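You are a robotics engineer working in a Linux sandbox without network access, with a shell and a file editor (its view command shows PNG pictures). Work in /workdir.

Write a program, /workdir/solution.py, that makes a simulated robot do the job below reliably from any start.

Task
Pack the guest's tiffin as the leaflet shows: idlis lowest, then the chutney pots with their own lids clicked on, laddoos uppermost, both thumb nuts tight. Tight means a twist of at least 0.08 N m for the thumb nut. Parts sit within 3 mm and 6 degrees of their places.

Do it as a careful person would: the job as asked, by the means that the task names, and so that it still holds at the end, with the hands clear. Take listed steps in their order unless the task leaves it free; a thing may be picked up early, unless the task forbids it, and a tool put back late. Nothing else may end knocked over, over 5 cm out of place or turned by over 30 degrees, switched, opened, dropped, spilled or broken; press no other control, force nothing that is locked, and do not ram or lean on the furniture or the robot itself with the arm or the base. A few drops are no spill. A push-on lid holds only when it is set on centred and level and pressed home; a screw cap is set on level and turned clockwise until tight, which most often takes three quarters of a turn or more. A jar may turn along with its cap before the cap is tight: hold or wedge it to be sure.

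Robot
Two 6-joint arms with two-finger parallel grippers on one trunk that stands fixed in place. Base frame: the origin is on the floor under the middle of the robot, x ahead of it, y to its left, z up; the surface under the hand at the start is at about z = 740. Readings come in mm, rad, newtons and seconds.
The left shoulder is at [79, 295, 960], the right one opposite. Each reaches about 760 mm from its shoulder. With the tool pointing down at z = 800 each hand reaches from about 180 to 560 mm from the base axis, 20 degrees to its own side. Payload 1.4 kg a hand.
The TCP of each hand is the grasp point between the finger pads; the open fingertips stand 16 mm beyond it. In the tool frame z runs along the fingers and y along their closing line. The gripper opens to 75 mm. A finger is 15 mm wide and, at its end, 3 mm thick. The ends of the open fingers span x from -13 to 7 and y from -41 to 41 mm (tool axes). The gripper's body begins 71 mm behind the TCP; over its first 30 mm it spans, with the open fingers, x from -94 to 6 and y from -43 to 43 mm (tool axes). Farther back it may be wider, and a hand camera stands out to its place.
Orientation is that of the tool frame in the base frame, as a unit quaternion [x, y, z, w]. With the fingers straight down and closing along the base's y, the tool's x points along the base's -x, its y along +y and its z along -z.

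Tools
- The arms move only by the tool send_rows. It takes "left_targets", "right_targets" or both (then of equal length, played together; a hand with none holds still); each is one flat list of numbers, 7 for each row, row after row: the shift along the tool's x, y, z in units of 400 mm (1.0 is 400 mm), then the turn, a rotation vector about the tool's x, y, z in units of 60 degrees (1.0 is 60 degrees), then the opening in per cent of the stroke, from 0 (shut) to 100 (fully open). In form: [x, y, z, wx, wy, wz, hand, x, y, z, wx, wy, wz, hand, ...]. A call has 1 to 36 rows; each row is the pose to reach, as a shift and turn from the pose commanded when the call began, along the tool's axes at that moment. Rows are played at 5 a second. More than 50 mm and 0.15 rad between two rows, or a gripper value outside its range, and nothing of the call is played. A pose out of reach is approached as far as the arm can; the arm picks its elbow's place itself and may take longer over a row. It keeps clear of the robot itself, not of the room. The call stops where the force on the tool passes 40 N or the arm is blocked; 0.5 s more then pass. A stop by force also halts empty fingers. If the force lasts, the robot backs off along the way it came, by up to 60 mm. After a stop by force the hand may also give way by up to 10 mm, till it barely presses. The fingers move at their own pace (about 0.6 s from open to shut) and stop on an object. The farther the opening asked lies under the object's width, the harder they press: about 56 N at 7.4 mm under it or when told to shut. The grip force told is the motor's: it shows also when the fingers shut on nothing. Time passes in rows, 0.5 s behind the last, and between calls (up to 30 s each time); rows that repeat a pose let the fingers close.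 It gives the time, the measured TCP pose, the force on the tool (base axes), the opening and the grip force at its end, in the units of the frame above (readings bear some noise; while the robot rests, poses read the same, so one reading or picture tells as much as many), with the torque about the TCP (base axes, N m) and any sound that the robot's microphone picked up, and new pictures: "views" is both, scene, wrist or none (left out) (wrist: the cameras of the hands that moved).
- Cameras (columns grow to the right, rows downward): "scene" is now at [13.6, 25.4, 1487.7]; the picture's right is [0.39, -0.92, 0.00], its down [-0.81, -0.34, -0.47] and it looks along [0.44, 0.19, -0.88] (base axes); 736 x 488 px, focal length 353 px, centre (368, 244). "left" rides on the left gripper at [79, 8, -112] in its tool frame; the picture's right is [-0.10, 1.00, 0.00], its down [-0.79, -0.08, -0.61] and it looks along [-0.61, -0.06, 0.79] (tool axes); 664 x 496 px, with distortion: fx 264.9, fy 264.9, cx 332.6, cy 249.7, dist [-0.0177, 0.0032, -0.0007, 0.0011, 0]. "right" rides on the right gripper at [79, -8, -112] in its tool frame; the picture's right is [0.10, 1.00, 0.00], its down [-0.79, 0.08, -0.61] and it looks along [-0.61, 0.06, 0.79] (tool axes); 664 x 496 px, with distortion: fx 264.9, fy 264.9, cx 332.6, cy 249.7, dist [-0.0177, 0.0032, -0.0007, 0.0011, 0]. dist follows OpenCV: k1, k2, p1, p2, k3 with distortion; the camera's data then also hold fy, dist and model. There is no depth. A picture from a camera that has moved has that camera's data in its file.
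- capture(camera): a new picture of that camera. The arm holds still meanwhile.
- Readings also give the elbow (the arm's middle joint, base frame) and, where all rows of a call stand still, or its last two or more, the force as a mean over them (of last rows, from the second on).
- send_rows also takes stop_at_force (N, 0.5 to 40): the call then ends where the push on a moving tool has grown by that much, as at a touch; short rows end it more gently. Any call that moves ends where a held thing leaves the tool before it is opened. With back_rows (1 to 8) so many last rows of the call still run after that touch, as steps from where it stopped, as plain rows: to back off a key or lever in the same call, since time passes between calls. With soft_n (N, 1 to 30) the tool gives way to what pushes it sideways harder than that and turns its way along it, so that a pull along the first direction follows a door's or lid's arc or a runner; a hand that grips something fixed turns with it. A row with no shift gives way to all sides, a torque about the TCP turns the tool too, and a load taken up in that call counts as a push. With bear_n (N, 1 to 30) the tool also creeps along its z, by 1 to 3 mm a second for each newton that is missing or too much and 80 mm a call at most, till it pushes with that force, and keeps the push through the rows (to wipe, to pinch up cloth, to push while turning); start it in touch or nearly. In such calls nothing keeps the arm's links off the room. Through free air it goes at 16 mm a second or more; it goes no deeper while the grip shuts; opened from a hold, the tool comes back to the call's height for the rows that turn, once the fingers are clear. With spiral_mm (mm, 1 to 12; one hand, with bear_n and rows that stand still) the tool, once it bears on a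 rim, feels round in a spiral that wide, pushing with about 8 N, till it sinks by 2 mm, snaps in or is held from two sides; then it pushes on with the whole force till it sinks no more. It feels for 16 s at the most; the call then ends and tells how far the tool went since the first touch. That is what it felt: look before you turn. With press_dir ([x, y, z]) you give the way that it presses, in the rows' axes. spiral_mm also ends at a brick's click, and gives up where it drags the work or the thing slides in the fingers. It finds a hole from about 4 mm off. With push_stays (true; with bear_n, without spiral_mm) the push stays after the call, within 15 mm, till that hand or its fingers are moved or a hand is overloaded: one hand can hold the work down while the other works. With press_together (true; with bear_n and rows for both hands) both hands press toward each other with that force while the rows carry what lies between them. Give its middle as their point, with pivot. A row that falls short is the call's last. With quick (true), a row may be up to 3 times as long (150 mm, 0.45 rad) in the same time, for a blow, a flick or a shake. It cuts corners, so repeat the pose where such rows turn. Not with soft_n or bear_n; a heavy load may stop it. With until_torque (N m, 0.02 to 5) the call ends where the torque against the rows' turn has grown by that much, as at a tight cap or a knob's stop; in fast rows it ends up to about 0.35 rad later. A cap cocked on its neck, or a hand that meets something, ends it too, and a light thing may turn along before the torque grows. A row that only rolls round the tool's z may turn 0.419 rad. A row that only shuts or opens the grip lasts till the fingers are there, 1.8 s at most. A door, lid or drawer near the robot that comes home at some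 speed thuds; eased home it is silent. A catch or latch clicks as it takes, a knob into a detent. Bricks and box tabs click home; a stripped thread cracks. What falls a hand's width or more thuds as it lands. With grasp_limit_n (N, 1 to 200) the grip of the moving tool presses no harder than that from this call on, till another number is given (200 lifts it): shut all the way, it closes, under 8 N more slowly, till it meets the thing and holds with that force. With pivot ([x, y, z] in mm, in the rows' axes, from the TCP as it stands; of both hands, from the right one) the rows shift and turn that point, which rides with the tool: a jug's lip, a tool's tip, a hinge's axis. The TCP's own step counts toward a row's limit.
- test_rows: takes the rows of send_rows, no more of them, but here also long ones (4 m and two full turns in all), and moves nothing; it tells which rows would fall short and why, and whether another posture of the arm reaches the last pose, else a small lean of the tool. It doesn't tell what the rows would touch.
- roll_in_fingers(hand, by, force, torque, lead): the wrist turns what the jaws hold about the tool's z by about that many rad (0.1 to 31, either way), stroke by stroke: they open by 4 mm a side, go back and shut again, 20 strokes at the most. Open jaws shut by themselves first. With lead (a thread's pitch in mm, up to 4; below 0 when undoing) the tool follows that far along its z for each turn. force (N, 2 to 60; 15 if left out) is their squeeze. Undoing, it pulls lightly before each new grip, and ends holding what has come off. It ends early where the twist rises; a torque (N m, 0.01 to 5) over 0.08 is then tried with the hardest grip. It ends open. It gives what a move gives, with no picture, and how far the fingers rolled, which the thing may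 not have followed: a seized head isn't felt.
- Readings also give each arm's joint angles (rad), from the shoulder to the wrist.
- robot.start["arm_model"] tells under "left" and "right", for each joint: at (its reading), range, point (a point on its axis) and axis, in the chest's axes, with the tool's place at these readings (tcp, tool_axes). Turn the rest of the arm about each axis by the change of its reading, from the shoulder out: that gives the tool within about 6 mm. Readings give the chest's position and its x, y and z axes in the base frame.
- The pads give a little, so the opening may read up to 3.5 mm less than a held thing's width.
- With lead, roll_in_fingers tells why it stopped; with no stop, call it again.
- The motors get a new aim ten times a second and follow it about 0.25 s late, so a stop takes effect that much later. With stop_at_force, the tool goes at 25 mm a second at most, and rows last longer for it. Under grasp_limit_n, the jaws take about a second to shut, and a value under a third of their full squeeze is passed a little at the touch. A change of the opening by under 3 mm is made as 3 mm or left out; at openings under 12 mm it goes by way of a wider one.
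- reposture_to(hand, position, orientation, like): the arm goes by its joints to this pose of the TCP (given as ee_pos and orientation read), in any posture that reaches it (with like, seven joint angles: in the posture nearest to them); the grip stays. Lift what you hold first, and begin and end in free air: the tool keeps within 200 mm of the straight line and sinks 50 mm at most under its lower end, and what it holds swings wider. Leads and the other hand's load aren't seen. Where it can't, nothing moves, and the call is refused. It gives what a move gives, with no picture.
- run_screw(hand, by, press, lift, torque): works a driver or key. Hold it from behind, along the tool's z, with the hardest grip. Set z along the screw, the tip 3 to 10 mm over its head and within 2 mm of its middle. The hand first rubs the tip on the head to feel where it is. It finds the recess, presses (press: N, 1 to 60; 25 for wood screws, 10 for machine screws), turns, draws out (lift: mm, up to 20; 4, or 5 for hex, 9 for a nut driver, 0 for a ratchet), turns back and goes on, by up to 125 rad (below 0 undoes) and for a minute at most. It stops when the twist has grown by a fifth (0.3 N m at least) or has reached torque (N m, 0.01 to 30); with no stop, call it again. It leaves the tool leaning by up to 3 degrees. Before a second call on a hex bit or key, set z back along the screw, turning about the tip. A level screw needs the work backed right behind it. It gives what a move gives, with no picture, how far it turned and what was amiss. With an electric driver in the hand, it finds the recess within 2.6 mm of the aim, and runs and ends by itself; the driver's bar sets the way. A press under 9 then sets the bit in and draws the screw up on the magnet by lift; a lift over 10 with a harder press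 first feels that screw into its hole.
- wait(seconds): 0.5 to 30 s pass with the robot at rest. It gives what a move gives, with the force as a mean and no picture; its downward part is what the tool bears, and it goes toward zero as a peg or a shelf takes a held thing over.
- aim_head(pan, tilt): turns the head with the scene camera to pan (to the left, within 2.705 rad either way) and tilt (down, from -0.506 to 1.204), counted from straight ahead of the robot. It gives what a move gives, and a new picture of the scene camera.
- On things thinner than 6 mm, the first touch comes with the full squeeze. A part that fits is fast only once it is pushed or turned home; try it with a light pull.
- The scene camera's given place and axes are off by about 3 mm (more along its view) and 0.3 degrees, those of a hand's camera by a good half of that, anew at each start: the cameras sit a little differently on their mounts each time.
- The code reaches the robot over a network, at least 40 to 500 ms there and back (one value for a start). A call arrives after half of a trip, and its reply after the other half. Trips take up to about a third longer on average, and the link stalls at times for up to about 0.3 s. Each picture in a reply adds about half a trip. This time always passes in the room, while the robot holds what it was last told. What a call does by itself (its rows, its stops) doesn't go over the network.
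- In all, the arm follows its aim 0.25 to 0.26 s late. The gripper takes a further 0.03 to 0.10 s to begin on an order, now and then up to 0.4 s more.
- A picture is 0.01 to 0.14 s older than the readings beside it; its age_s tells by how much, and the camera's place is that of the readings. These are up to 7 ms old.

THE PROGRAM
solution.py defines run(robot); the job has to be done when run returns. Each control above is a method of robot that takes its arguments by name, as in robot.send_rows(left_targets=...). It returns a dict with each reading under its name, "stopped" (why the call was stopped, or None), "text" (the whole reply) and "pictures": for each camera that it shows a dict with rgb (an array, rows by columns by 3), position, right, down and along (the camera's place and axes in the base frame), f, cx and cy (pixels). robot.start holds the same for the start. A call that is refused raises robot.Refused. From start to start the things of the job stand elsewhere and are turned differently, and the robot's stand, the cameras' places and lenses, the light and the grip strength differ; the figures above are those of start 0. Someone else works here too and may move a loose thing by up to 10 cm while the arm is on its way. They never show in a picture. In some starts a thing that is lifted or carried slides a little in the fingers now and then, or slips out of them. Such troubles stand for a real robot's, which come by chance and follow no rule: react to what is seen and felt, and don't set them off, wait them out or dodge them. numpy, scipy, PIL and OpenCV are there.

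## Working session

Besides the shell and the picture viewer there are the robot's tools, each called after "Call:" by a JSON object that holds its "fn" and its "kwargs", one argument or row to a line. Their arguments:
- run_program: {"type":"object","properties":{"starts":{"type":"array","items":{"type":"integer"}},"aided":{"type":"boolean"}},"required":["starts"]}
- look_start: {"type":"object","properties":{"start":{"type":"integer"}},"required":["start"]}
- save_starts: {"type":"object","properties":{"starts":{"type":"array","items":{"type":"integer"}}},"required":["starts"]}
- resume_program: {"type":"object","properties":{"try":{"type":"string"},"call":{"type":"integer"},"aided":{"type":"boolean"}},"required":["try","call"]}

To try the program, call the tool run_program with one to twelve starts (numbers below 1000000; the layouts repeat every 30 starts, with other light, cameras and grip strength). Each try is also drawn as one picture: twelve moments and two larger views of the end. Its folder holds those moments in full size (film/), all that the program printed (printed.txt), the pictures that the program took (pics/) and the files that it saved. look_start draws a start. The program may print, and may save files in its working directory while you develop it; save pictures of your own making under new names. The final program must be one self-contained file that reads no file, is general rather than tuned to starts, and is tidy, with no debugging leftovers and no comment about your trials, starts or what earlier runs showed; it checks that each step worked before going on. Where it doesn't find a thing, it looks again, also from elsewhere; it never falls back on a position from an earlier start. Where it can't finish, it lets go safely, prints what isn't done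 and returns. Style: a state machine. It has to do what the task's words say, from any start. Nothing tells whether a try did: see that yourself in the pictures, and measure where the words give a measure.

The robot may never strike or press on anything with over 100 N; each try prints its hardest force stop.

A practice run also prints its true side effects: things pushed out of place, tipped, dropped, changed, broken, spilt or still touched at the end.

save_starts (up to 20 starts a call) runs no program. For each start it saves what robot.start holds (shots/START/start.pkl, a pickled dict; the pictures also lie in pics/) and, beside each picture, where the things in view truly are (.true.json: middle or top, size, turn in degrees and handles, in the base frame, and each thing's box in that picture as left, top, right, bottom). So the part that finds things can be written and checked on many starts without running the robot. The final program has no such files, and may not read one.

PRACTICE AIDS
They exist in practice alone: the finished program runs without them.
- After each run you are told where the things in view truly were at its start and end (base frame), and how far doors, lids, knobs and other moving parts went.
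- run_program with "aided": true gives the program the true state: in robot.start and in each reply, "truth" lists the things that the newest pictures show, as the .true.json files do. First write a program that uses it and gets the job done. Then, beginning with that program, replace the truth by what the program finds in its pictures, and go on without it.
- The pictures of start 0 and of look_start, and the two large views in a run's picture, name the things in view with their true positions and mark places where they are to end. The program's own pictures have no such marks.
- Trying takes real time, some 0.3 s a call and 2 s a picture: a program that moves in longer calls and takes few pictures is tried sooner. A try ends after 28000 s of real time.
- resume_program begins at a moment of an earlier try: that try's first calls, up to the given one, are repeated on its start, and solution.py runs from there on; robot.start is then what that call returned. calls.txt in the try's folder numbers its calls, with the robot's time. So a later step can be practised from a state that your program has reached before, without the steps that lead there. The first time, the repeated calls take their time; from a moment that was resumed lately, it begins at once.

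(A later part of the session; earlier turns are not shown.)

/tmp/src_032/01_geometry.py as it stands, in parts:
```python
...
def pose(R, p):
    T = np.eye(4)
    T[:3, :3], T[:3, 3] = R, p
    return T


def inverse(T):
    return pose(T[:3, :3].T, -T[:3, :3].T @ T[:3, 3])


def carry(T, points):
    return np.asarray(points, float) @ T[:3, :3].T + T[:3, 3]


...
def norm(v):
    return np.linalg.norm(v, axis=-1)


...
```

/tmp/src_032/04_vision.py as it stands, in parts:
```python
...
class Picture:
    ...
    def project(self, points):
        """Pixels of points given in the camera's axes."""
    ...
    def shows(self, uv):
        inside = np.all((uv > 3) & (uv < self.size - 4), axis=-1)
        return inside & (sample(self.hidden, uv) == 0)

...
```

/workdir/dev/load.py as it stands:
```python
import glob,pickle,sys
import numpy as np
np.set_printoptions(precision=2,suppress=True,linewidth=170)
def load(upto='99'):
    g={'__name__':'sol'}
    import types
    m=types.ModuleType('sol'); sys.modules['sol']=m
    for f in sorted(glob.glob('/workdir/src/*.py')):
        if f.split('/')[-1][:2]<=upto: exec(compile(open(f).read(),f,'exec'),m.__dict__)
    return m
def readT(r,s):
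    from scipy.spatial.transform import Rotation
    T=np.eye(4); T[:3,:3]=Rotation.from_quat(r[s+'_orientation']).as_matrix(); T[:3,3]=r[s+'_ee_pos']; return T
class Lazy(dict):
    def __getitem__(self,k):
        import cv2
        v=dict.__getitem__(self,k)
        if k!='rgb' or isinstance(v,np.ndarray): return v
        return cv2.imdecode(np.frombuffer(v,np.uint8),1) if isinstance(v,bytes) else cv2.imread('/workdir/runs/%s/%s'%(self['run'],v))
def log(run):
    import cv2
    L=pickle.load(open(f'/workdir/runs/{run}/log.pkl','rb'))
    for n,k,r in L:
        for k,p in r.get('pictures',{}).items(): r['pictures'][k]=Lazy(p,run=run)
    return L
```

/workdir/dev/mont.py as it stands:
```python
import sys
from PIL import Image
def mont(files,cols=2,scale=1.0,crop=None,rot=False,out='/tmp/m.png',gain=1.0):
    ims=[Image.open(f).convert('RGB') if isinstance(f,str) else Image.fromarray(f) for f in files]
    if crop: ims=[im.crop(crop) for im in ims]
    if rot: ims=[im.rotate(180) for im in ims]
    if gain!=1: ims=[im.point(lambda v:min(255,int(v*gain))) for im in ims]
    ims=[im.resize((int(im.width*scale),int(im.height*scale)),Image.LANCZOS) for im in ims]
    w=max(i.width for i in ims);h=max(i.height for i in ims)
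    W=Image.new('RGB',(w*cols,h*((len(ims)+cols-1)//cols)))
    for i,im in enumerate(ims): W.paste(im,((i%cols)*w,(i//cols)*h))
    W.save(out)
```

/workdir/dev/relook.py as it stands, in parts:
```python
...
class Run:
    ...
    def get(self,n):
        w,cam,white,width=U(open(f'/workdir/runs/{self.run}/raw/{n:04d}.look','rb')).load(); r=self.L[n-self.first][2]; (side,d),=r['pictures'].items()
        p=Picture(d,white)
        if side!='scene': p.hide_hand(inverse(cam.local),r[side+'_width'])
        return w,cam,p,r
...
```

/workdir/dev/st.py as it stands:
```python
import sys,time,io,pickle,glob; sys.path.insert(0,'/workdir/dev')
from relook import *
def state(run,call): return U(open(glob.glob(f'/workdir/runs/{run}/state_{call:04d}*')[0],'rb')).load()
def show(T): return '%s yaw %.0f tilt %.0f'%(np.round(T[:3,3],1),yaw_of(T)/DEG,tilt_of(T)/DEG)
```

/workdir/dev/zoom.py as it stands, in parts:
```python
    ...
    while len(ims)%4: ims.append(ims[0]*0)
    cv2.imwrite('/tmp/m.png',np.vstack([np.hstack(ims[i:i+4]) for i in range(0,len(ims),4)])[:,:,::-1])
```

```bash
cd /workdir; grep -n "" runs/032_start170/out.txt | sed -n '/#70[0-9] /,$p' | cut -c1-220 | head -220; cat dev/mo.py; cat dev/harness.py
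```

```text
528:  #701 look 4 handle UNSEEN [341.  -30.4 908.4] yaw 75.2 tilt 0.1 | truth [340. -33. 930.] yaw -105 tilt 0 z [908.0, 952.0] inhand [ 0.  0.  0.  0. -0. -0.]
529:    settle 1.1 -> 1.9 (3)
530:  #705 look 4 handle UNSEEN [339.6 -30.  912.5] yaw 75.2 tilt 0.3 | truth [339. -32. 934.] yaw -104 tilt 0 z [913.0, 956.0] inhand [ 0. -0.  0. -0. -0.  0.]
531:    settle 1.8 -> 0.6 (3)
532:  #710 look 4 handle UNSEEN [340.5 -29.4 892.3] yaw 75.4 tilt 0.3 | truth [339. -32. 914.] yaw -104 tilt 0 z [892.0, 936.0] inhand [-0.  0. -0. -0.  0.  0.]
533:  #712 look 4 handle UNSEEN [340.5 -29.5 890.3] yaw 75.4 tilt 0.3 | truth [339. -32. 912.] yaw -104 tilt 0 z [890.0, 934.0] inhand [ 0.  0. -0. -0.  0.  0.]
534:    #714 fingers 24.0 -> 24.1  F 0.1
535:#715 == check step 16 handle
536:  #716 look 5 handle UNSEEN [340.6 -29.5 890.1] yaw 75.4 tilt 0.2 | truth [339. -32. 912.] yaw -104 tilt 0 z [889.0, 934.0]
537:  #719 look 4 handle 0.62/0.92 [340.3 -28.7 890.2] yaw 76.0 tilt 1.4 | truth [339. -32. 912.] yaw -104 tilt 0 z [889.0, 934.0]
538:   RESULT handle [  1.1   0.4 150.6] yaw 0.6 tilt 1.3 off [1.1 0.4 0.2]
539:   RESULT handle [  1.1   0.4 150.6] yaw 0.6 tilt 1.3 off [1.1 0.4 0.2]
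540:#719 == choose step 17 thumb nut
541:   plan left thumb nut [377.6 196.8 740.6] yaw -0.6 tilt 0.1 pitch 0 to [356.6  32.1 901. ] yaw 75.4 tilt 0.1 1.0s
542:#719 == fetch step 17 thumb nut
543:    #721 fingers 37.0 -> 36.7  F 0.1
544:  #723 look 2 thumb nut 0.94/1.00 [377.6 196.8 740.6] yaw -0.7 tilt 0.1 | truth [377. 194. 746.] yaw -95 tilt 0 z [740.0, 752.0]
545:  #725 look 2 thumb nut 0.96/1.00 [377.6 196.8 740.6] yaw -0.7 tilt 0.1 | truth [377. 194. 746.] yaw -95 tilt 0 z [740.0, 752.0]
546:    settle 0.7 -> 0.7 (0)
547:    settle 0.5 -> 0.5 (0)
548:    #727 fingers 0.0 -> 22.7  F 14.5
549:  #730 look 2 thumb nut 1.00/0.48 [375.2 197.5 752.8] yaw -0.8 tilt 0.3 | truth [375. 194. 758.] yaw -95 tilt 0 z [752.0, 764.0] inhand [-0.  -0.1  0.  -0.2  0.1  0.3]
550:#730 == put_in step 17 thumb nut
551:   #731 STOP stopped in row 11 (left hand): the held thing left the tool; the commanded pose is now the measured one
552:   #731 heard: thud
553:Setback: the left hand was stopped: stopped in row 11 (left hand): the held thing left the tool; the commanded pose is now the measured one
554:#731 == recover step 17 thumb nut
555:    #732 fingers 0.0 -> 0.0  F 10.6
556:  #734 look 2 thumb nut UNSEEN [376.6  83.5 899.4] yaw 16.4 tilt 0.4
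557:  #736 look 4 thumb nut UNSEEN [354.5 -11.6 829.4] yaw 75.5 tilt 0.0
558:#736 == search step 17 thumb nut
559:  #741 look 2 thumb nut UNSEEN [354.8 -12.  829.4] yaw 75.5 tilt 0.0
560:  #743 look 0 thumb nut UNSEEN [354.8 -12.  829.4] yaw 75.5 tilt 0.0
561:  #745 look 0 thumb nut UNSEEN [354.8 -12.  829.4] yaw 75.5 tilt 0.0
562:  #747 look 2 thumb nut 0.98/1.00 [377.3 132.1 740. ] yaw 0.0 tilt 0.0 | truth [376. 134. 752.] yaw -11 tilt 90 z [736.0, 768.0]
563:#747 == choose step 17 thumb nut
564:   plan left thumb nut [377.3 132.1 740. ] yaw 0.0 tilt 0.0 pitch 0 to [356.4  31.6 900.9] yaw 75.6 tilt 0.1 1.1s
565:#747 == fetch step 17 thumb nut
566:    #748 fingers 37.0 -> 37.1  F 0.0
567:  #750 look 1 thumb nut UNSEEN [377.2 132.1 740. ] yaw 0.0 tilt 0.0 | truth [376. 134. 752.] yaw -11 tilt 90 z [736.0, 768.0]
568:  #752 look 1 thumb nut UNSEEN [377.3 132.1 740. ] yaw 0.0 tilt 0.0 | truth [376. 134. 752.] yaw -11 tilt 90 z [736.0, 768.0]
569:    settle 2.3 -> 1.0 (1)
570:    settle 1.1 -> 1.1 (0)
571:    #755 fingers 0.0 -> 11.9  F 19.2
572:Setback: the fingers missed the thumb nut
573:#755 == recover step 17 thumb nut
574:    #756 fingers 16.9 -> 16.9  F 0.0
575:  #758 look 2 thumb nut UNSEEN [377.3 132.1 740. ] yaw 0.0 tilt 0.0 | truth [378. 127. 752.] yaw -50 tilt 90 z [737.0, 767.0] doubted ['thumb nut']
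576:  #760 look 4 thumb nut UNSEEN [377.3 132.1 740. ] yaw 0.0 tilt 0.0 | truth [378. 127. 752.] yaw -50 tilt 90 z [737.0, 767.0] doubted ['thumb nut']
577:  #762 look 2 thumb nut UNSEEN [377.3 132.1 740. ] yaw 0.0 tilt 0.0 | truth [378. 127. 752.] yaw -50 tilt 90 z [737.0, 767.0] doubted ['thumb nut']
578:  #764 look 1 thumb nut UNSEEN [377.3 132.1 740. ] yaw 0.0 tilt 0.0 | truth [378. 127. 752.] yaw -50 tilt 90 z [737.0, 767.0] doubted ['thumb nut']
579:#764 == search step 17 thumb nut
580:#766 == choose step 17 thumb nut
581:   plan left thumb nut [382.7 130.3 740. ] yaw 0.0 tilt 0.0 pitch 0 to [356.3  31.6 900.9] yaw 75.5 tilt 0.1 1.1s
582:#766 == fetch step 17 thumb nut
583:    #767 fingers 37.0 -> 36.7  F 0.0
584:  #769 look 3 thumb nut UNSEEN [382.7 130.3 740. ] yaw 0.0 tilt 0.0 | truth [378. 127. 752.] yaw -50 tilt 90 z [737.0, 767.0]
585:  #771 look 1 thumb nut UNSEEN [382.7 130.3 740. ] yaw 0.0 tilt 0.0 | truth [378. 127. 752.] yaw -50 tilt 90 z [737.0, 767.0]
586:    settle 1.0 -> 1.0 (0)
587:    settle 1.5 -> 1.3 (1)
588:    #774 fingers 0.0 -> 11.9  F 20.1
589:Setback: the fingers missed the thumb nut
590:#774 == recover step 17 thumb nut
591:    #775 fingers 16.9 -> 16.9  F 0.1
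592:  #777 look 2 thumb nut UNSEEN [382.7 130.3 740. ] yaw 0.0 tilt 0.0 | truth [376. 130. 752.] yaw -21 tilt 90 z [737.0, 766.0]
593:  #779 look 2 thumb nut UNSEEN [382.7 130.3 740. ] yaw 0.0 tilt 0.0 | truth [376. 130. 752.] yaw -21 tilt 90 z [737.0, 766.0] doubted ['thumb nut']
594:  #781 look 1 thumb nut UNSEEN [382.7 130.3 740. ] yaw 0.0 tilt 0.0 | truth [376. 130. 752.] yaw -21 tilt 90 z [737.0, 766.0] doubted ['thumb nut']
595:  #784 look 5 thumb nut UNSEEN [382.7 130.3 740. ] yaw 0.0 tilt 0.0 | truth [376. 130. 752.] yaw -21 tilt 90 z [737.0, 766.0] doubted ['thumb nut']
596:#784 == search step 17 thumb nut
597:#786 == choose step 17 thumb nut
598:   plan left thumb nut [381.2 131.6 740. ] yaw -0.0 tilt 0.0 pitch 0 to [356.4  31.5 900.9] yaw 75.5 tilt 0.1 1.5s
599:#786 == fetch step 17 thumb nut
600:    #787 fingers 37.0 -> 36.7  F 0.1
601:  #789 look 1 thumb nut UNSEEN [381.2 131.6 740. ] yaw -0.0 tilt 0.0 | truth [376. 130. 752.] yaw -21 tilt 90 z [737.0, 766.0]
602:  #791 look 1 thumb nut UNSEEN [381.2 131.6 740. ] yaw -0.0 tilt 0.0 | truth [376. 130. 752.] yaw -21 tilt 90 z [737.0, 766.0]
603:    settle 0.6 -> 0.6 (0)
604:    settle 0.7 -> 0.7 (0)
605:    #793 fingers 0.0 -> 23.0  F 14.8
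606:  #796 look 2 thumb nut 0.86/0.46 [379.6 134.2 752. ] yaw -0.1 tilt 0.7 | truth [377. 128. 763.] yaw -30 tilt 91 z [748.0, 778.0] inhand [ 0.1  0.4 -0.  -2.2 -0.5 -0.3]
607:#796 == put_in step 17 thumb nut
608:  #798 look 5 thumb nut 0.57/0.48 [357.5  33.  942. ] yaw 5.3 tilt 1.6 | truth [354.  27. 955.] yaw -24 tilt 86 z [940.0, 970.0] inhand [ 0.   1.2 -0.  -0.7 -0.1  3.3]
609:  #800 look 5 thumb nut 0.61/0.48 [356.3  32.8 907.2] yaw 5.5 tilt 1.3 | truth [352.  25. 922.] yaw -23 tilt 85 z [907.0, 937.0] inhand [ 0.1  1.  -0.  -0.9 -0.1  1.5]
610:    settle 1.5 -> 0.4 (2)
611:  #803 look 5 thumb nut 0.74/0.48 [356.6  31.8 907.5] yaw 5.5 tilt 1.5 | truth [352.  23. 923.] yaw -23 tilt 84 z [908.0, 938.0] inhand [ 0.1  1.2 -0.  -0.6 -0.1  1. ]
612:    settle 0.8 -> 0.4 (1)
613:  #805 look 5 thumb nut 0.70/0.48 [356.8  32.1 909. ] yaw 5.2 tilt 1.5 | truth [352.  23. 925.] yaw -23 tilt 83 z [910.0, 941.0] inhand [ 0.1  1.3 -0.  -0.4 -0.1  0.7]
614:  #807 look 4 thumb nut 0.83/0.48 [355.9  32.3 899.5] yaw 5.5 tilt 1.7 | truth [351.  23. 916.] yaw -22 tilt 81 z [901.0, 932.0] inhand [ 0.1  1.3 -0.  -0.3 -0.1  0.5]
615:    settle 0.9 -> 0.8 (1)
616:   #810 heard: thud
617:    #810 fingers 32.0 -> 32.0  F 0.0
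618:#811 == check step 17 thumb nut
619:  #812 look 4 thumb nut UNSEEN [356.   31.1 899.4] yaw 75.5 tilt 0.0
620:  #815 look 4 thumb nut UNSEEN [356.   31.1 899.4] yaw 75.5 tilt 0.0
621:  #818 look 3 thumb nut UNSEEN [356.1  31.1 899.4] yaw 75.5 tilt 0.1
622:  #820 look 3 thumb nut UNSEEN [356.1  31.1 899.4] yaw 75.5 tilt 0.1
623:Setback: the thumb nut is not where it was put
624:#820 == recover step 17 thumb nut
625:    #821 fingers 32.0 -> 32.0  F 0.0
626:  #823 look 3 thumb nut UNSEEN [354.9 -12.1 829.8] yaw 75.5 tilt 0.1
627:  #825 look 4 thumb nut 0.92/1.00 [247.  118.8 740. ] yaw -0.0 tilt 0.0 | truth [247. 116. 746.] yaw 148 tilt 180 z [740.0, 752.0]
628:#825 == choose step 17 thumb nut
629:   plan left thumb nut [247.  118.8 740. ] yaw -0.0 tilt 0.0 pitch 0 to [356.4  31.7 900.9] yaw 75.5 tilt 0.1 0.3s
630:#825 == fetch step 17 thumb nut
631:    #826 fingers 37.0 -> 36.7  F 0.1
632:  #829 look 5 thumb nut 0.77/1.00 [247.3 118.3 740. ] yaw -0.0 tilt 0.0 | truth [247. 116. 746.] yaw 148 tilt 180 z [740.0, 752.0]
633:  #831 look 4 thumb nut 0.92/1.00 [247.4 118.3 740. ] yaw 0.0 tilt 0.0 | truth [247. 116. 746.] yaw 148 tilt 180 z [740.0, 752.0]
634:    settle 1.3 -> 1.3 (0)
635:    settle 1.4 -> 1.4 (0)
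636:    #833 fingers 0.0 -> 23.0  F 14.7
637:  #836 look 4 thumb nut 0.96/0.48 [244.1 120.2 753.9] yaw 0.1 tilt 0.5 | truth [244. 118. 760.] yaw 148 tilt 179 z [754.0, 766.0] inhand [ 0.  -0.1 -0.   0.4  0.1 -0.1]
638:#836 == put_in step 17 thumb nut
639:  #838 look 5 thumb nut 1.00/0.48 [355.9  32.3 947. ] yaw 5.4 tilt 0.2 | truth [355.  30. 953.] yaw 154 tilt 180 z [947.0, 959.0] inhand [-0.  -0.1 -0.  -0.1 -0.  -0. ]
640:  #840 look 5 thumb nut 1.00/0.48 [355.4  31.7 910.7] yaw 5.5 tilt 0.3 | truth [354.  29. 917.] yaw 154 tilt 180 z [911.0, 923.0] inhand [-0.   0.1 -0.  -0.2 -0.   0.2]
641:    settle 1.5 -> 0.9 (3)
642:  #844 look 5 thumb nut 0.96/0.50 [355.9  31.8 907.9] yaw 5.6 tilt 0.2 | truth [354.  29. 915.] yaw 154 tilt 180 z [909.0, 921.0] inhand [-0.  -0.1 -0.  -0.2  0.   0.2]
643:    settle 1.1 -> 2.1 (3)
644:  #848 look 5 thumb nut 1.00/0.48 [358.6  30.6 908.8] yaw 5.5 tilt 0.2 | truth [357.  28. 916.] yaw 154 tilt 180 z [910.0, 922.0] inhand [ 0.   0.2 -0.  -0.  -0.   0.1]
645:    settle 2.1 -> 0.9 (3)
646:  #853 look 4 thumb nut 0.91/0.48 [357.4  32.3 896.8] yaw 5.6 tilt 0.3 | truth [356.  29. 904.] yaw 154 tilt 180 z [898.0, 910.0] inhand [ 0.  -0.3  0.  -0.6  0.   0.4]
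647:    settle 1.1 -> 1.2 (2)
648:    #857 fingers 32.0 -> 32.0  F 0.0
649:#858 == check step 17 thumb nut
650:  #859 look 5 thumb nut 0.85/1.00 [356.5  32.2 894.3] yaw 75.5 tilt 0.4 | truth [356.  29. 900.] yaw 154 tilt 180 z [894.0, 907.0]
651:  #862 look 5 thumb nut 1.00/1.00 [356.3  31.5 895.3] yaw 75.5 tilt 0.7 | truth [356.  29. 900.] yaw 154 tilt 180 z [894.0, 907.0]
652:   RESULT thumb nut [ 64.1   0.1 155.7] yaw -0.1 tilt 0.7 off [-0.   0.1 -5.6]
653:   RESULT thumb nut [ 64.1   0.1 155.7] yaw -0.1 tilt 0.7 off [-0.   0.1 -5.6]
654:#862 == choose step 18 thumb nut
655:   plan left thumb nut [513.3  39.7 740.3] yaw 0.5 tilt 0.1 pitch 16 to [324.4 -92.6 901. ] yaw 75.5 tilt 0.1 0.6s
656:#862 == fetch step 18 thumb nut
657:    #863 fingers 37.0 -> 37.1  F 0.1
658:  #865 look 1 thumb nut 1.00/1.00 [513.3  39.7 740.3] yaw 0.5 tilt 0.1 | truth [512.  37. 746.] yaw 143 tilt 0 z [740.0, 752.0]
659:  #867 look 1 thumb nut 1.00/1.00 [513.3  39.7 740.3] yaw 0.5 tilt 0.1 | truth [512.  37. 746.] yaw 143 tilt 0 z [740.0, 752.0]
660:    settle 1.1 -> 1.1 (0)
661:    settle 1.8 -> 0.9 (2)
662:    #871 fingers 0.0 -> 23.0  F 14.3
663:  #874 look 1 thumb nut 1.00/0.56 [509.3  41.7 748.9] yaw 0.5 tilt 0.8 | truth [508.  40. 754.] yaw 142 tilt 1 z [748.0, 760.0] inhand [-0.  -0.4  0.   0.2  0.1  0.1]
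664:#874 == put_in step 18 thumb nut
665:  #876 look 4 thumb nut 1.00/0.56 [325.2 -91.3 941.7] yaw -34.0 tilt 0.4 | truth [324. -93. 947.] yaw 108 tilt 1 z [941.0, 953.0] inhand [-0.1 -0.1  0.   0.1 -0.  -0. ]
666:  #878 look 2 thumb nut 1.00/0.56 [324.2 -91.1 905.6] yaw -34.0 tilt 0.5 | truth [323. -92. 912.] yaw 108 tilt 1 z [905.0, 918.0] inhand [-0.   0.1  0.  -0.  -0.   0. ]
667:    settle 2.4 -> 0.7 (3)
668:  #882 look 2 thumb nut 1.00/0.56 [324.  -92.7 907.9] yaw -34.2 tilt 0.3 | truth [323. -94. 914.] yaw 107 tilt 0 z [907.0, 920.0] inhand [-0.  0.  0. -0. -0.  0.]
669:    settle 0.8 -> 1.1 (3)
670:  #886 look 2 thumb nut 1.00/0.56 [324.4 -92.5 911.3] yaw -33.8 tilt 0.1 | truth [323. -94. 917.] yaw 108 tilt 0 z [911.0, 923.0] inhand [-0.  -0.1  0.  -0.  -0.   0. ]
671:    settle 1.1 -> 0.7 (3)
672:  #891 look 2 thumb nut 1.00/0.56 [324.3 -93.  900.8] yaw -34.0 tilt 0.4 | truth [323. -94. 907.] yaw 106 tilt 0 z [901.0, 913.0] inhand [-0.   0.   0.   0.1 -0.   0.1]
673:    settle 0.8 -> 0.8 (0)
674:    #893 fingers 32.0 -> 31.7  F 0.1
675:#894 == check step 18 thumb nut
676:  #895 look 3 thumb nut 0.98/1.00 [324.4 -94.  898.4] yaw 76.1 tilt 0.5 | truth [323. -94. 907.] yaw 106 tilt 0 z [901.0, 913.0]
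677:  #898 look 5 thumb nut 1.00/1.00 [323.2 -97.  899.9] yaw 75.8 tilt 0.5 | truth [323. -94. 907.] yaw 106 tilt 0 z [901.0, 913.0]
678:   RESULT thumb nut [-63.8   0.4 160.3] yaw 0.1 tilt 0.4 off [ 0.3  0.4 -1. ]
679:   RESULT thumb nut [-63.8   0.4 160.3] yaw 0.1 tilt 0.4 off [ 0.3  0.4 -1. ]
680:#898 == choose step 17 thumb nut
681:#898 == tighten step 17 thumb nut
682:    #899 fingers 32.0 -> 31.7  F 0.0
683:  #902 look 4
684:    settle 0.8 -> 0.8 (0)
685:  #905 look 6
686:    settle 0.9 -> 0.9 (0)
687:    #906 fingers 0.0 -> 22.3  F 20.5
688:    #908 fingers 32.0 -> 32.4  F 0.0
689:    stroke 140 False turns 0.39 z 5.4
690:  #910 look 6
691:    settle 0.4 -> 0.4 (0)
692:    #911 fingers 0.0 -> 22.3  F 24.4
693:    #913 fingers 32.0 -> 32.4  F 0.0
694:    stroke 140 False turns 0.78 z 5.0
695:  #915 look 6
696:    settle 0.9 -> 0.9 (0)
697:    #916 fingers 0.0 -> 23.0  F 20.1
698:    #918 fingers 32.0 -> 32.0  F 0.0
699:    stroke 140 False turns 1.16 z 4.6
700:  #920 look 6
701:    settle 1.1 -> 1.1 (0)
702:    #921 fingers 0.0 -> 22.3  F 19.8
703:    #923 fingers 32.0 -> 32.4  F 0.1
704:    stroke 140 False turns 1.55 z 4.2
705:  #925 look 6
706:    settle 0.8 -> 0.8 (0)
707:    #926 fingers 0.0 -> 23.0  F 19.9
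708:    #928 fingers 32.0 -> 32.0  F 0.1
709:    stroke 140 False turns 1.94 z 3.8
710:  #930 look 7
711:    settle 2.1 -> 1.1 (1)
712:    #932 fingers 0.0 -> 22.7  F 20.1
713:    #934 fingers 32.0 -> 32.4  F 0.1
714:    stroke 140 False turns 2.33 z 2.0
715:  #936 look 7
716:    settle 1.8 -> 0.5 (1)
717:    #938 fingers 0.0 -> 22.7  F 20.3
718:    #940 fingers 32.0 -> 32.8  F 0.0
719:    stroke 140 False turns 2.72 z 1.4
720:  #942 look 7
721:    settle 1.8 -> 1.0 (2)
722:    #945 fingers 0.0 -> 23.0  F 19.6
723:    #947 fingers 32.0 -> 32.0  F 0.1
724:    stroke 140 False turns 3.11 z 1.1
725:  #949 look 7
726:    settle 1.6 -> 0.8 (1)
727:    #951 fingers 0.0 -> 22.3  F 24.4
728:    #953 fingers 32.0 -> 32.4  F 0.0
729:    stroke 140 False turns 3.50 z 0.9
730:  #955 look 5
731:    settle 1.0 -> 1.0 (0)
732:    #956 fingers 0.0 -> 22.3  F 20.5
733:    #958 fingers 32.0 -> 32.0  F 0.1
734:    stroke 140 False turns 3.89 z 0.5
735:  #960 look 5
736:    settle 0.9 -> 0.9 (0)
737:    #961 fingers 0.0 -> 22.7  F 25.2
738:    #963 fingers 32.0 -> 31.7  F 0.1
739:    stroke 140 False turns 4.27 z 0.1
740:  #965 look 6
741:    settle 1.6 -> 0.6 (2)
742:    #968 fingers 0.0 -> 22.3  F 24.6
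743:    #970 fingers 32.0 -> 32.4  F 0.0
744:    stroke 140 False turns 4.66 z -0.5
745:  #972 look 5
746:    settle 1.5 -> 0.4 (1)
747:    #974 fingers 0.0 -> 23.0  F 20.1
import sys,glob; sys.path.insert(0,'/workdir/dev')
from mont import mont
run=sys.argv[1]; fs=[glob.glob(f'/workdir/runs/{run}/o_{int(n):04d}*.jpg')[0] for n in sys.argv[2:] if n.isdigit()]
kw=dict(cols=2,scale=0.65,crop=(0,0,1328,720))
for a in sys.argv[2:]:
    if '=' in a: k,v=a.split('='); kw[k]=eval(v)
mont(fs,**kw)
# ---- dev harness: logging, overlays, saved states
import pickle, copyreg, glob, os, time, traceback
np.set_printoptions(precision=2, suppress=True, linewidth=170)
NAMES={'tiffin frame':FRAME,'tiffin tin':TIN,'tiffin lid':LID,'tiffin handle':HANDLE,'small idli':IDLI,'laddoo':LADDOO,'thumb nut':NUT,'green chutney pot':POTS[0],'red chutney pot':POTS[1],'green pot lid':CAPS[0],'red pot lid':CAPS[1]}
os.makedirs('raw',exist_ok=True)
def keep(rgb,name): cv2.imwrite(name,np.asarray(rgb)); return name
class Logged:
    def __init__(self, robot):
        self._r=robot; self.start=robot.start; self.Refused=robot.Refused; self.log=[('start',{},robot.start)]; self.n=0; self.truth=robot.start.get('truth',[])
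    def __getattr__(self, name):
        f=getattr(self._r,name)
        def call(**kw):
            self.n+=1
            r=f(**kw); self.log.append((name,kw,dict(r,pictures={k:dict(p,rgb=keep(p['rgb'],'raw/%04d_%s.png'%(self.n,k))) for k,p in r.get('pictures',{}).items()})))
            if r.get('pictures') and 'truth' in r: self.truth=r['truth']
            if r.get('stopped'): print('   #%d STOP'%self.n,r['stopped'])
            for line in r['text'].split('\n'):
                if 'sound' in line or 'heard' in line or 'out of reach' in line: print('   #%d'%self.n,line)
            return r
        return call
    def save(self):
        for n,k,r in self.log:
            for p in r.get('pictures',{}).values():
                if isinstance(p['rgb'],np.ndarray): p['rgb']=cv2.imencode('.png',p['rgb'])[1].tobytes()
        pickle.dump(self.log,open('log.pkl','wb'))
def overlay(p,cam,things,name,found={},scale=2):
    im=cv2.resize(np.clip(p.rgb*130/np.percentile(p.rgb,70),0,255).astype(np.uint8),None,fx=scale,fy=scale,interpolation=cv2.INTER_CUBIC)
    for t in things:
        Z=t.seen_from(cam)[0]
        if Z[2,3]<40: continue
        P,uv,n=contour(p,t.kind,Z); uv=uv[p.shows(uv)]
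        if t.kind is FRAME: uv=np.vstack([uv,p.project(carry(Z,both_ends(arc(ROD_X,ROD_TOP,2.2,spacing=1.5))[:,:3]))])
        for a in uv: cv2.circle(im,tuple(((a+.5)*scale*16).astype(int)-8),10,(255,255,0) if t in found else (255,0,0),-1,cv2.LINE_AA,4)
    cv2.imwrite(name,im[:,:,::-1],[cv2.IMWRITE_JPEG_QUALITY,90])
def show(T):
    return '%s yaw %.1f tilt %.1f'%(np.round(T[:3,3],1),yaw_of(T)/DEG,tilt_of(T)/DEG)
class _P(pickle.Pickler):
    def persistent_id(self,o):
        if isinstance(o,Kind): return ('kind',o.name)
        if isinstance(o,Logged): return ('robot',)
        if isinstance(o,type) and globals().get(o.__name__) is o and o.__module__==World.__module__: return ('class',o.__name__)
def save_state(robot,state,tag):
    with open('state_%04d_%s.pkl'%(robot.n,tag),'wb') as f: _P(f).dump(state)
def load_state(robot,path):
    class U(pickle.Unpickler):
        def persistent_load(self,k):
            return robot if k[0]=='robot' else globals()[k[1]] if k[0]=='class' else {q.name:q for q in [*KINDS,*CLOSED.values()]}[k[1]]
    robot.n=int(os.path.basename(path).split('_')[1])
    return U(open(path,'rb')).load()

import builtins
_out=open('out.txt','w',buffering=1)
def print(*a,**k): builtins.print(*a,**k,file=_out)
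```

```bash
cd /workdir/dev; cat relook.py; cat > nutcrop.py <<'E'
import sys; sys.path.insert(0,'/workdir/dev')
from st import *
run=sys.argv[1]; R=Run(run); tiles=[]
for n in map(int,sys.argv[2:]):
    w,cam,p=R.get(n)[:3]
    T=[t for t in R.log[n][2]['truth'] if t['name']=='thumb nut'] if hasattr(R,'log') else []
    for t in T:
        c=np.array(t['centre'],float); z=carry(inverse(cam.pose()),c); uv=p.project(z); s=int(24*p.focal[0]/z[2])
        if not p.shows(uv): continue
        im=cv2.getRectSubPix(np.clip(p.rgb*130/np.percentile(p.rgb,70),0,255).astype(np.uint8),(2*s,2*s),tuple(map(float,uv)))
        im=cv2.resize(im,(300,300),interpolation=cv2.INTER_CUBIC); cv2.putText(im,'%d tilt %d yaw %d'%(n,t['tilt'],t['yaw']),(3,15),0,0.5,(255,0,0),1); tiles.append(im)
while len(tiles)%4: tiles.append(0*tiles[0])
cv2.imwrite('/tmp/m.png',np.vstack([np.hstack(tiles[i:i+4]) for i in range(0,len(tiles),4)])[:,:,::-1])
E
```

```text
import sys,time,io,pickle; sys.path.insert(0,'/workdir/dev')
from load import *; import load as LD; sol=LD.load(); from sol import *
NAMES={'tiffin frame':FRAME,'tiffin tin':TIN,'tiffin lid':LID,'tiffin handle':HANDLE,'small idli':IDLI,'laddoo':LADDOO,'thumb nut':NUT,'green chutney pot':POTS[0],'red chutney pot':POTS[1]}
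class U(pickle.Unpickler):
    def persistent_load(self,k): return None if k[0]=='robot' else getattr(sol,k[1]) if k[0]=='class' else {q.name:q for q in [*KINDS,*CLOSED.values()]}[k[1]]
class Run:
    def __init__(self,run):
        self.run=run; self.L=log(run); self.first=0
        try: self.first=int(open(f'/workdir/runs/{run}/first.txt').read())
        except OSError: pass
    def get(self,n):
        w,cam,white,width=U(open(f'/workdir/runs/{self.run}/raw/{n:04d}.look','rb')).load(); r=self.L[n-self.first][2]; (side,d),=r['pictures'].items()
        p=Picture(d,white)
        if side!='scene': p.hide_hand(inverse(cam.local),r[side+'_width'])
        return w,cam,p,r
def overlay(p,cam,things,found={},scale=2):
    im=cv2.resize(np.clip(p.rgb*130/np.percentile(p.rgb,70),0,255).astype(np.uint8),None,fx=scale,fy=scale,interpolation=cv2.INTER_CUBIC)
    for t in things:
        Z=t.seen_from(cam)[0]
        if Z[2,3]<40: continue
        P,uv,n=contour(p,t.kind,Z); uv=uv[p.shows(uv)]
        for a in uv: cv2.circle(im,tuple(((a+.5)*scale*16).astype(int)-8),10,(255,255,0) if t in found else (255,0,0),-1,cv2.LINE_AA,4)
    return im
```

```bash
cd /workdir/dev; cat > nutcrop.py <<'E'
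import sys; sys.path.insert(0,'/workdir/dev')
from st import *
run=sys.argv[1]; R=Run(run); tiles=[]
for n in map(int,sys.argv[2:]):
    w,cam,p,r=R.get(n)
    for t in [t for t in r['truth'] if t['name']=='thumb nut']:
        c=np.array(t['centre'],float)+[1,2.5,0]; z=carry(inverse(cam.pose()),c); uv=p.project(z); s=int(24*p.focal[0]/z[2])
        if not p.shows(uv) or norm(z)>330: continue
        im=cv2.getRectSubPix(np.clip(p.rgb*130/np.percentile(p.rgb,70),0,255).astype(np.uint8),(2*s,2*s),tuple(map(float,uv)))
        im=cv2.resize(im,(300,300),interpolation=cv2.INTER_CUBIC); cv2.putText(im,'%d tilt %d yaw %d d %d'%(n,t['tilt'],t['yaw'],norm(z)),(3,15),0,0.5,(255,0,0),1); tiles.append(im)
while len(tiles)%4: tiles.append(0*tiles[0])
cv2.imwrite('/tmp/m.png',np.vstack([np.hstack(tiles[i:i+4]) for i in range(0,len(tiles),4)])[:,:,::-1])
E
python3 nutcrop.py 032_start170 723 725 730 867 829 831 836 840 747 750 752 760 771 791 796 862
```

```text
(no output)
```

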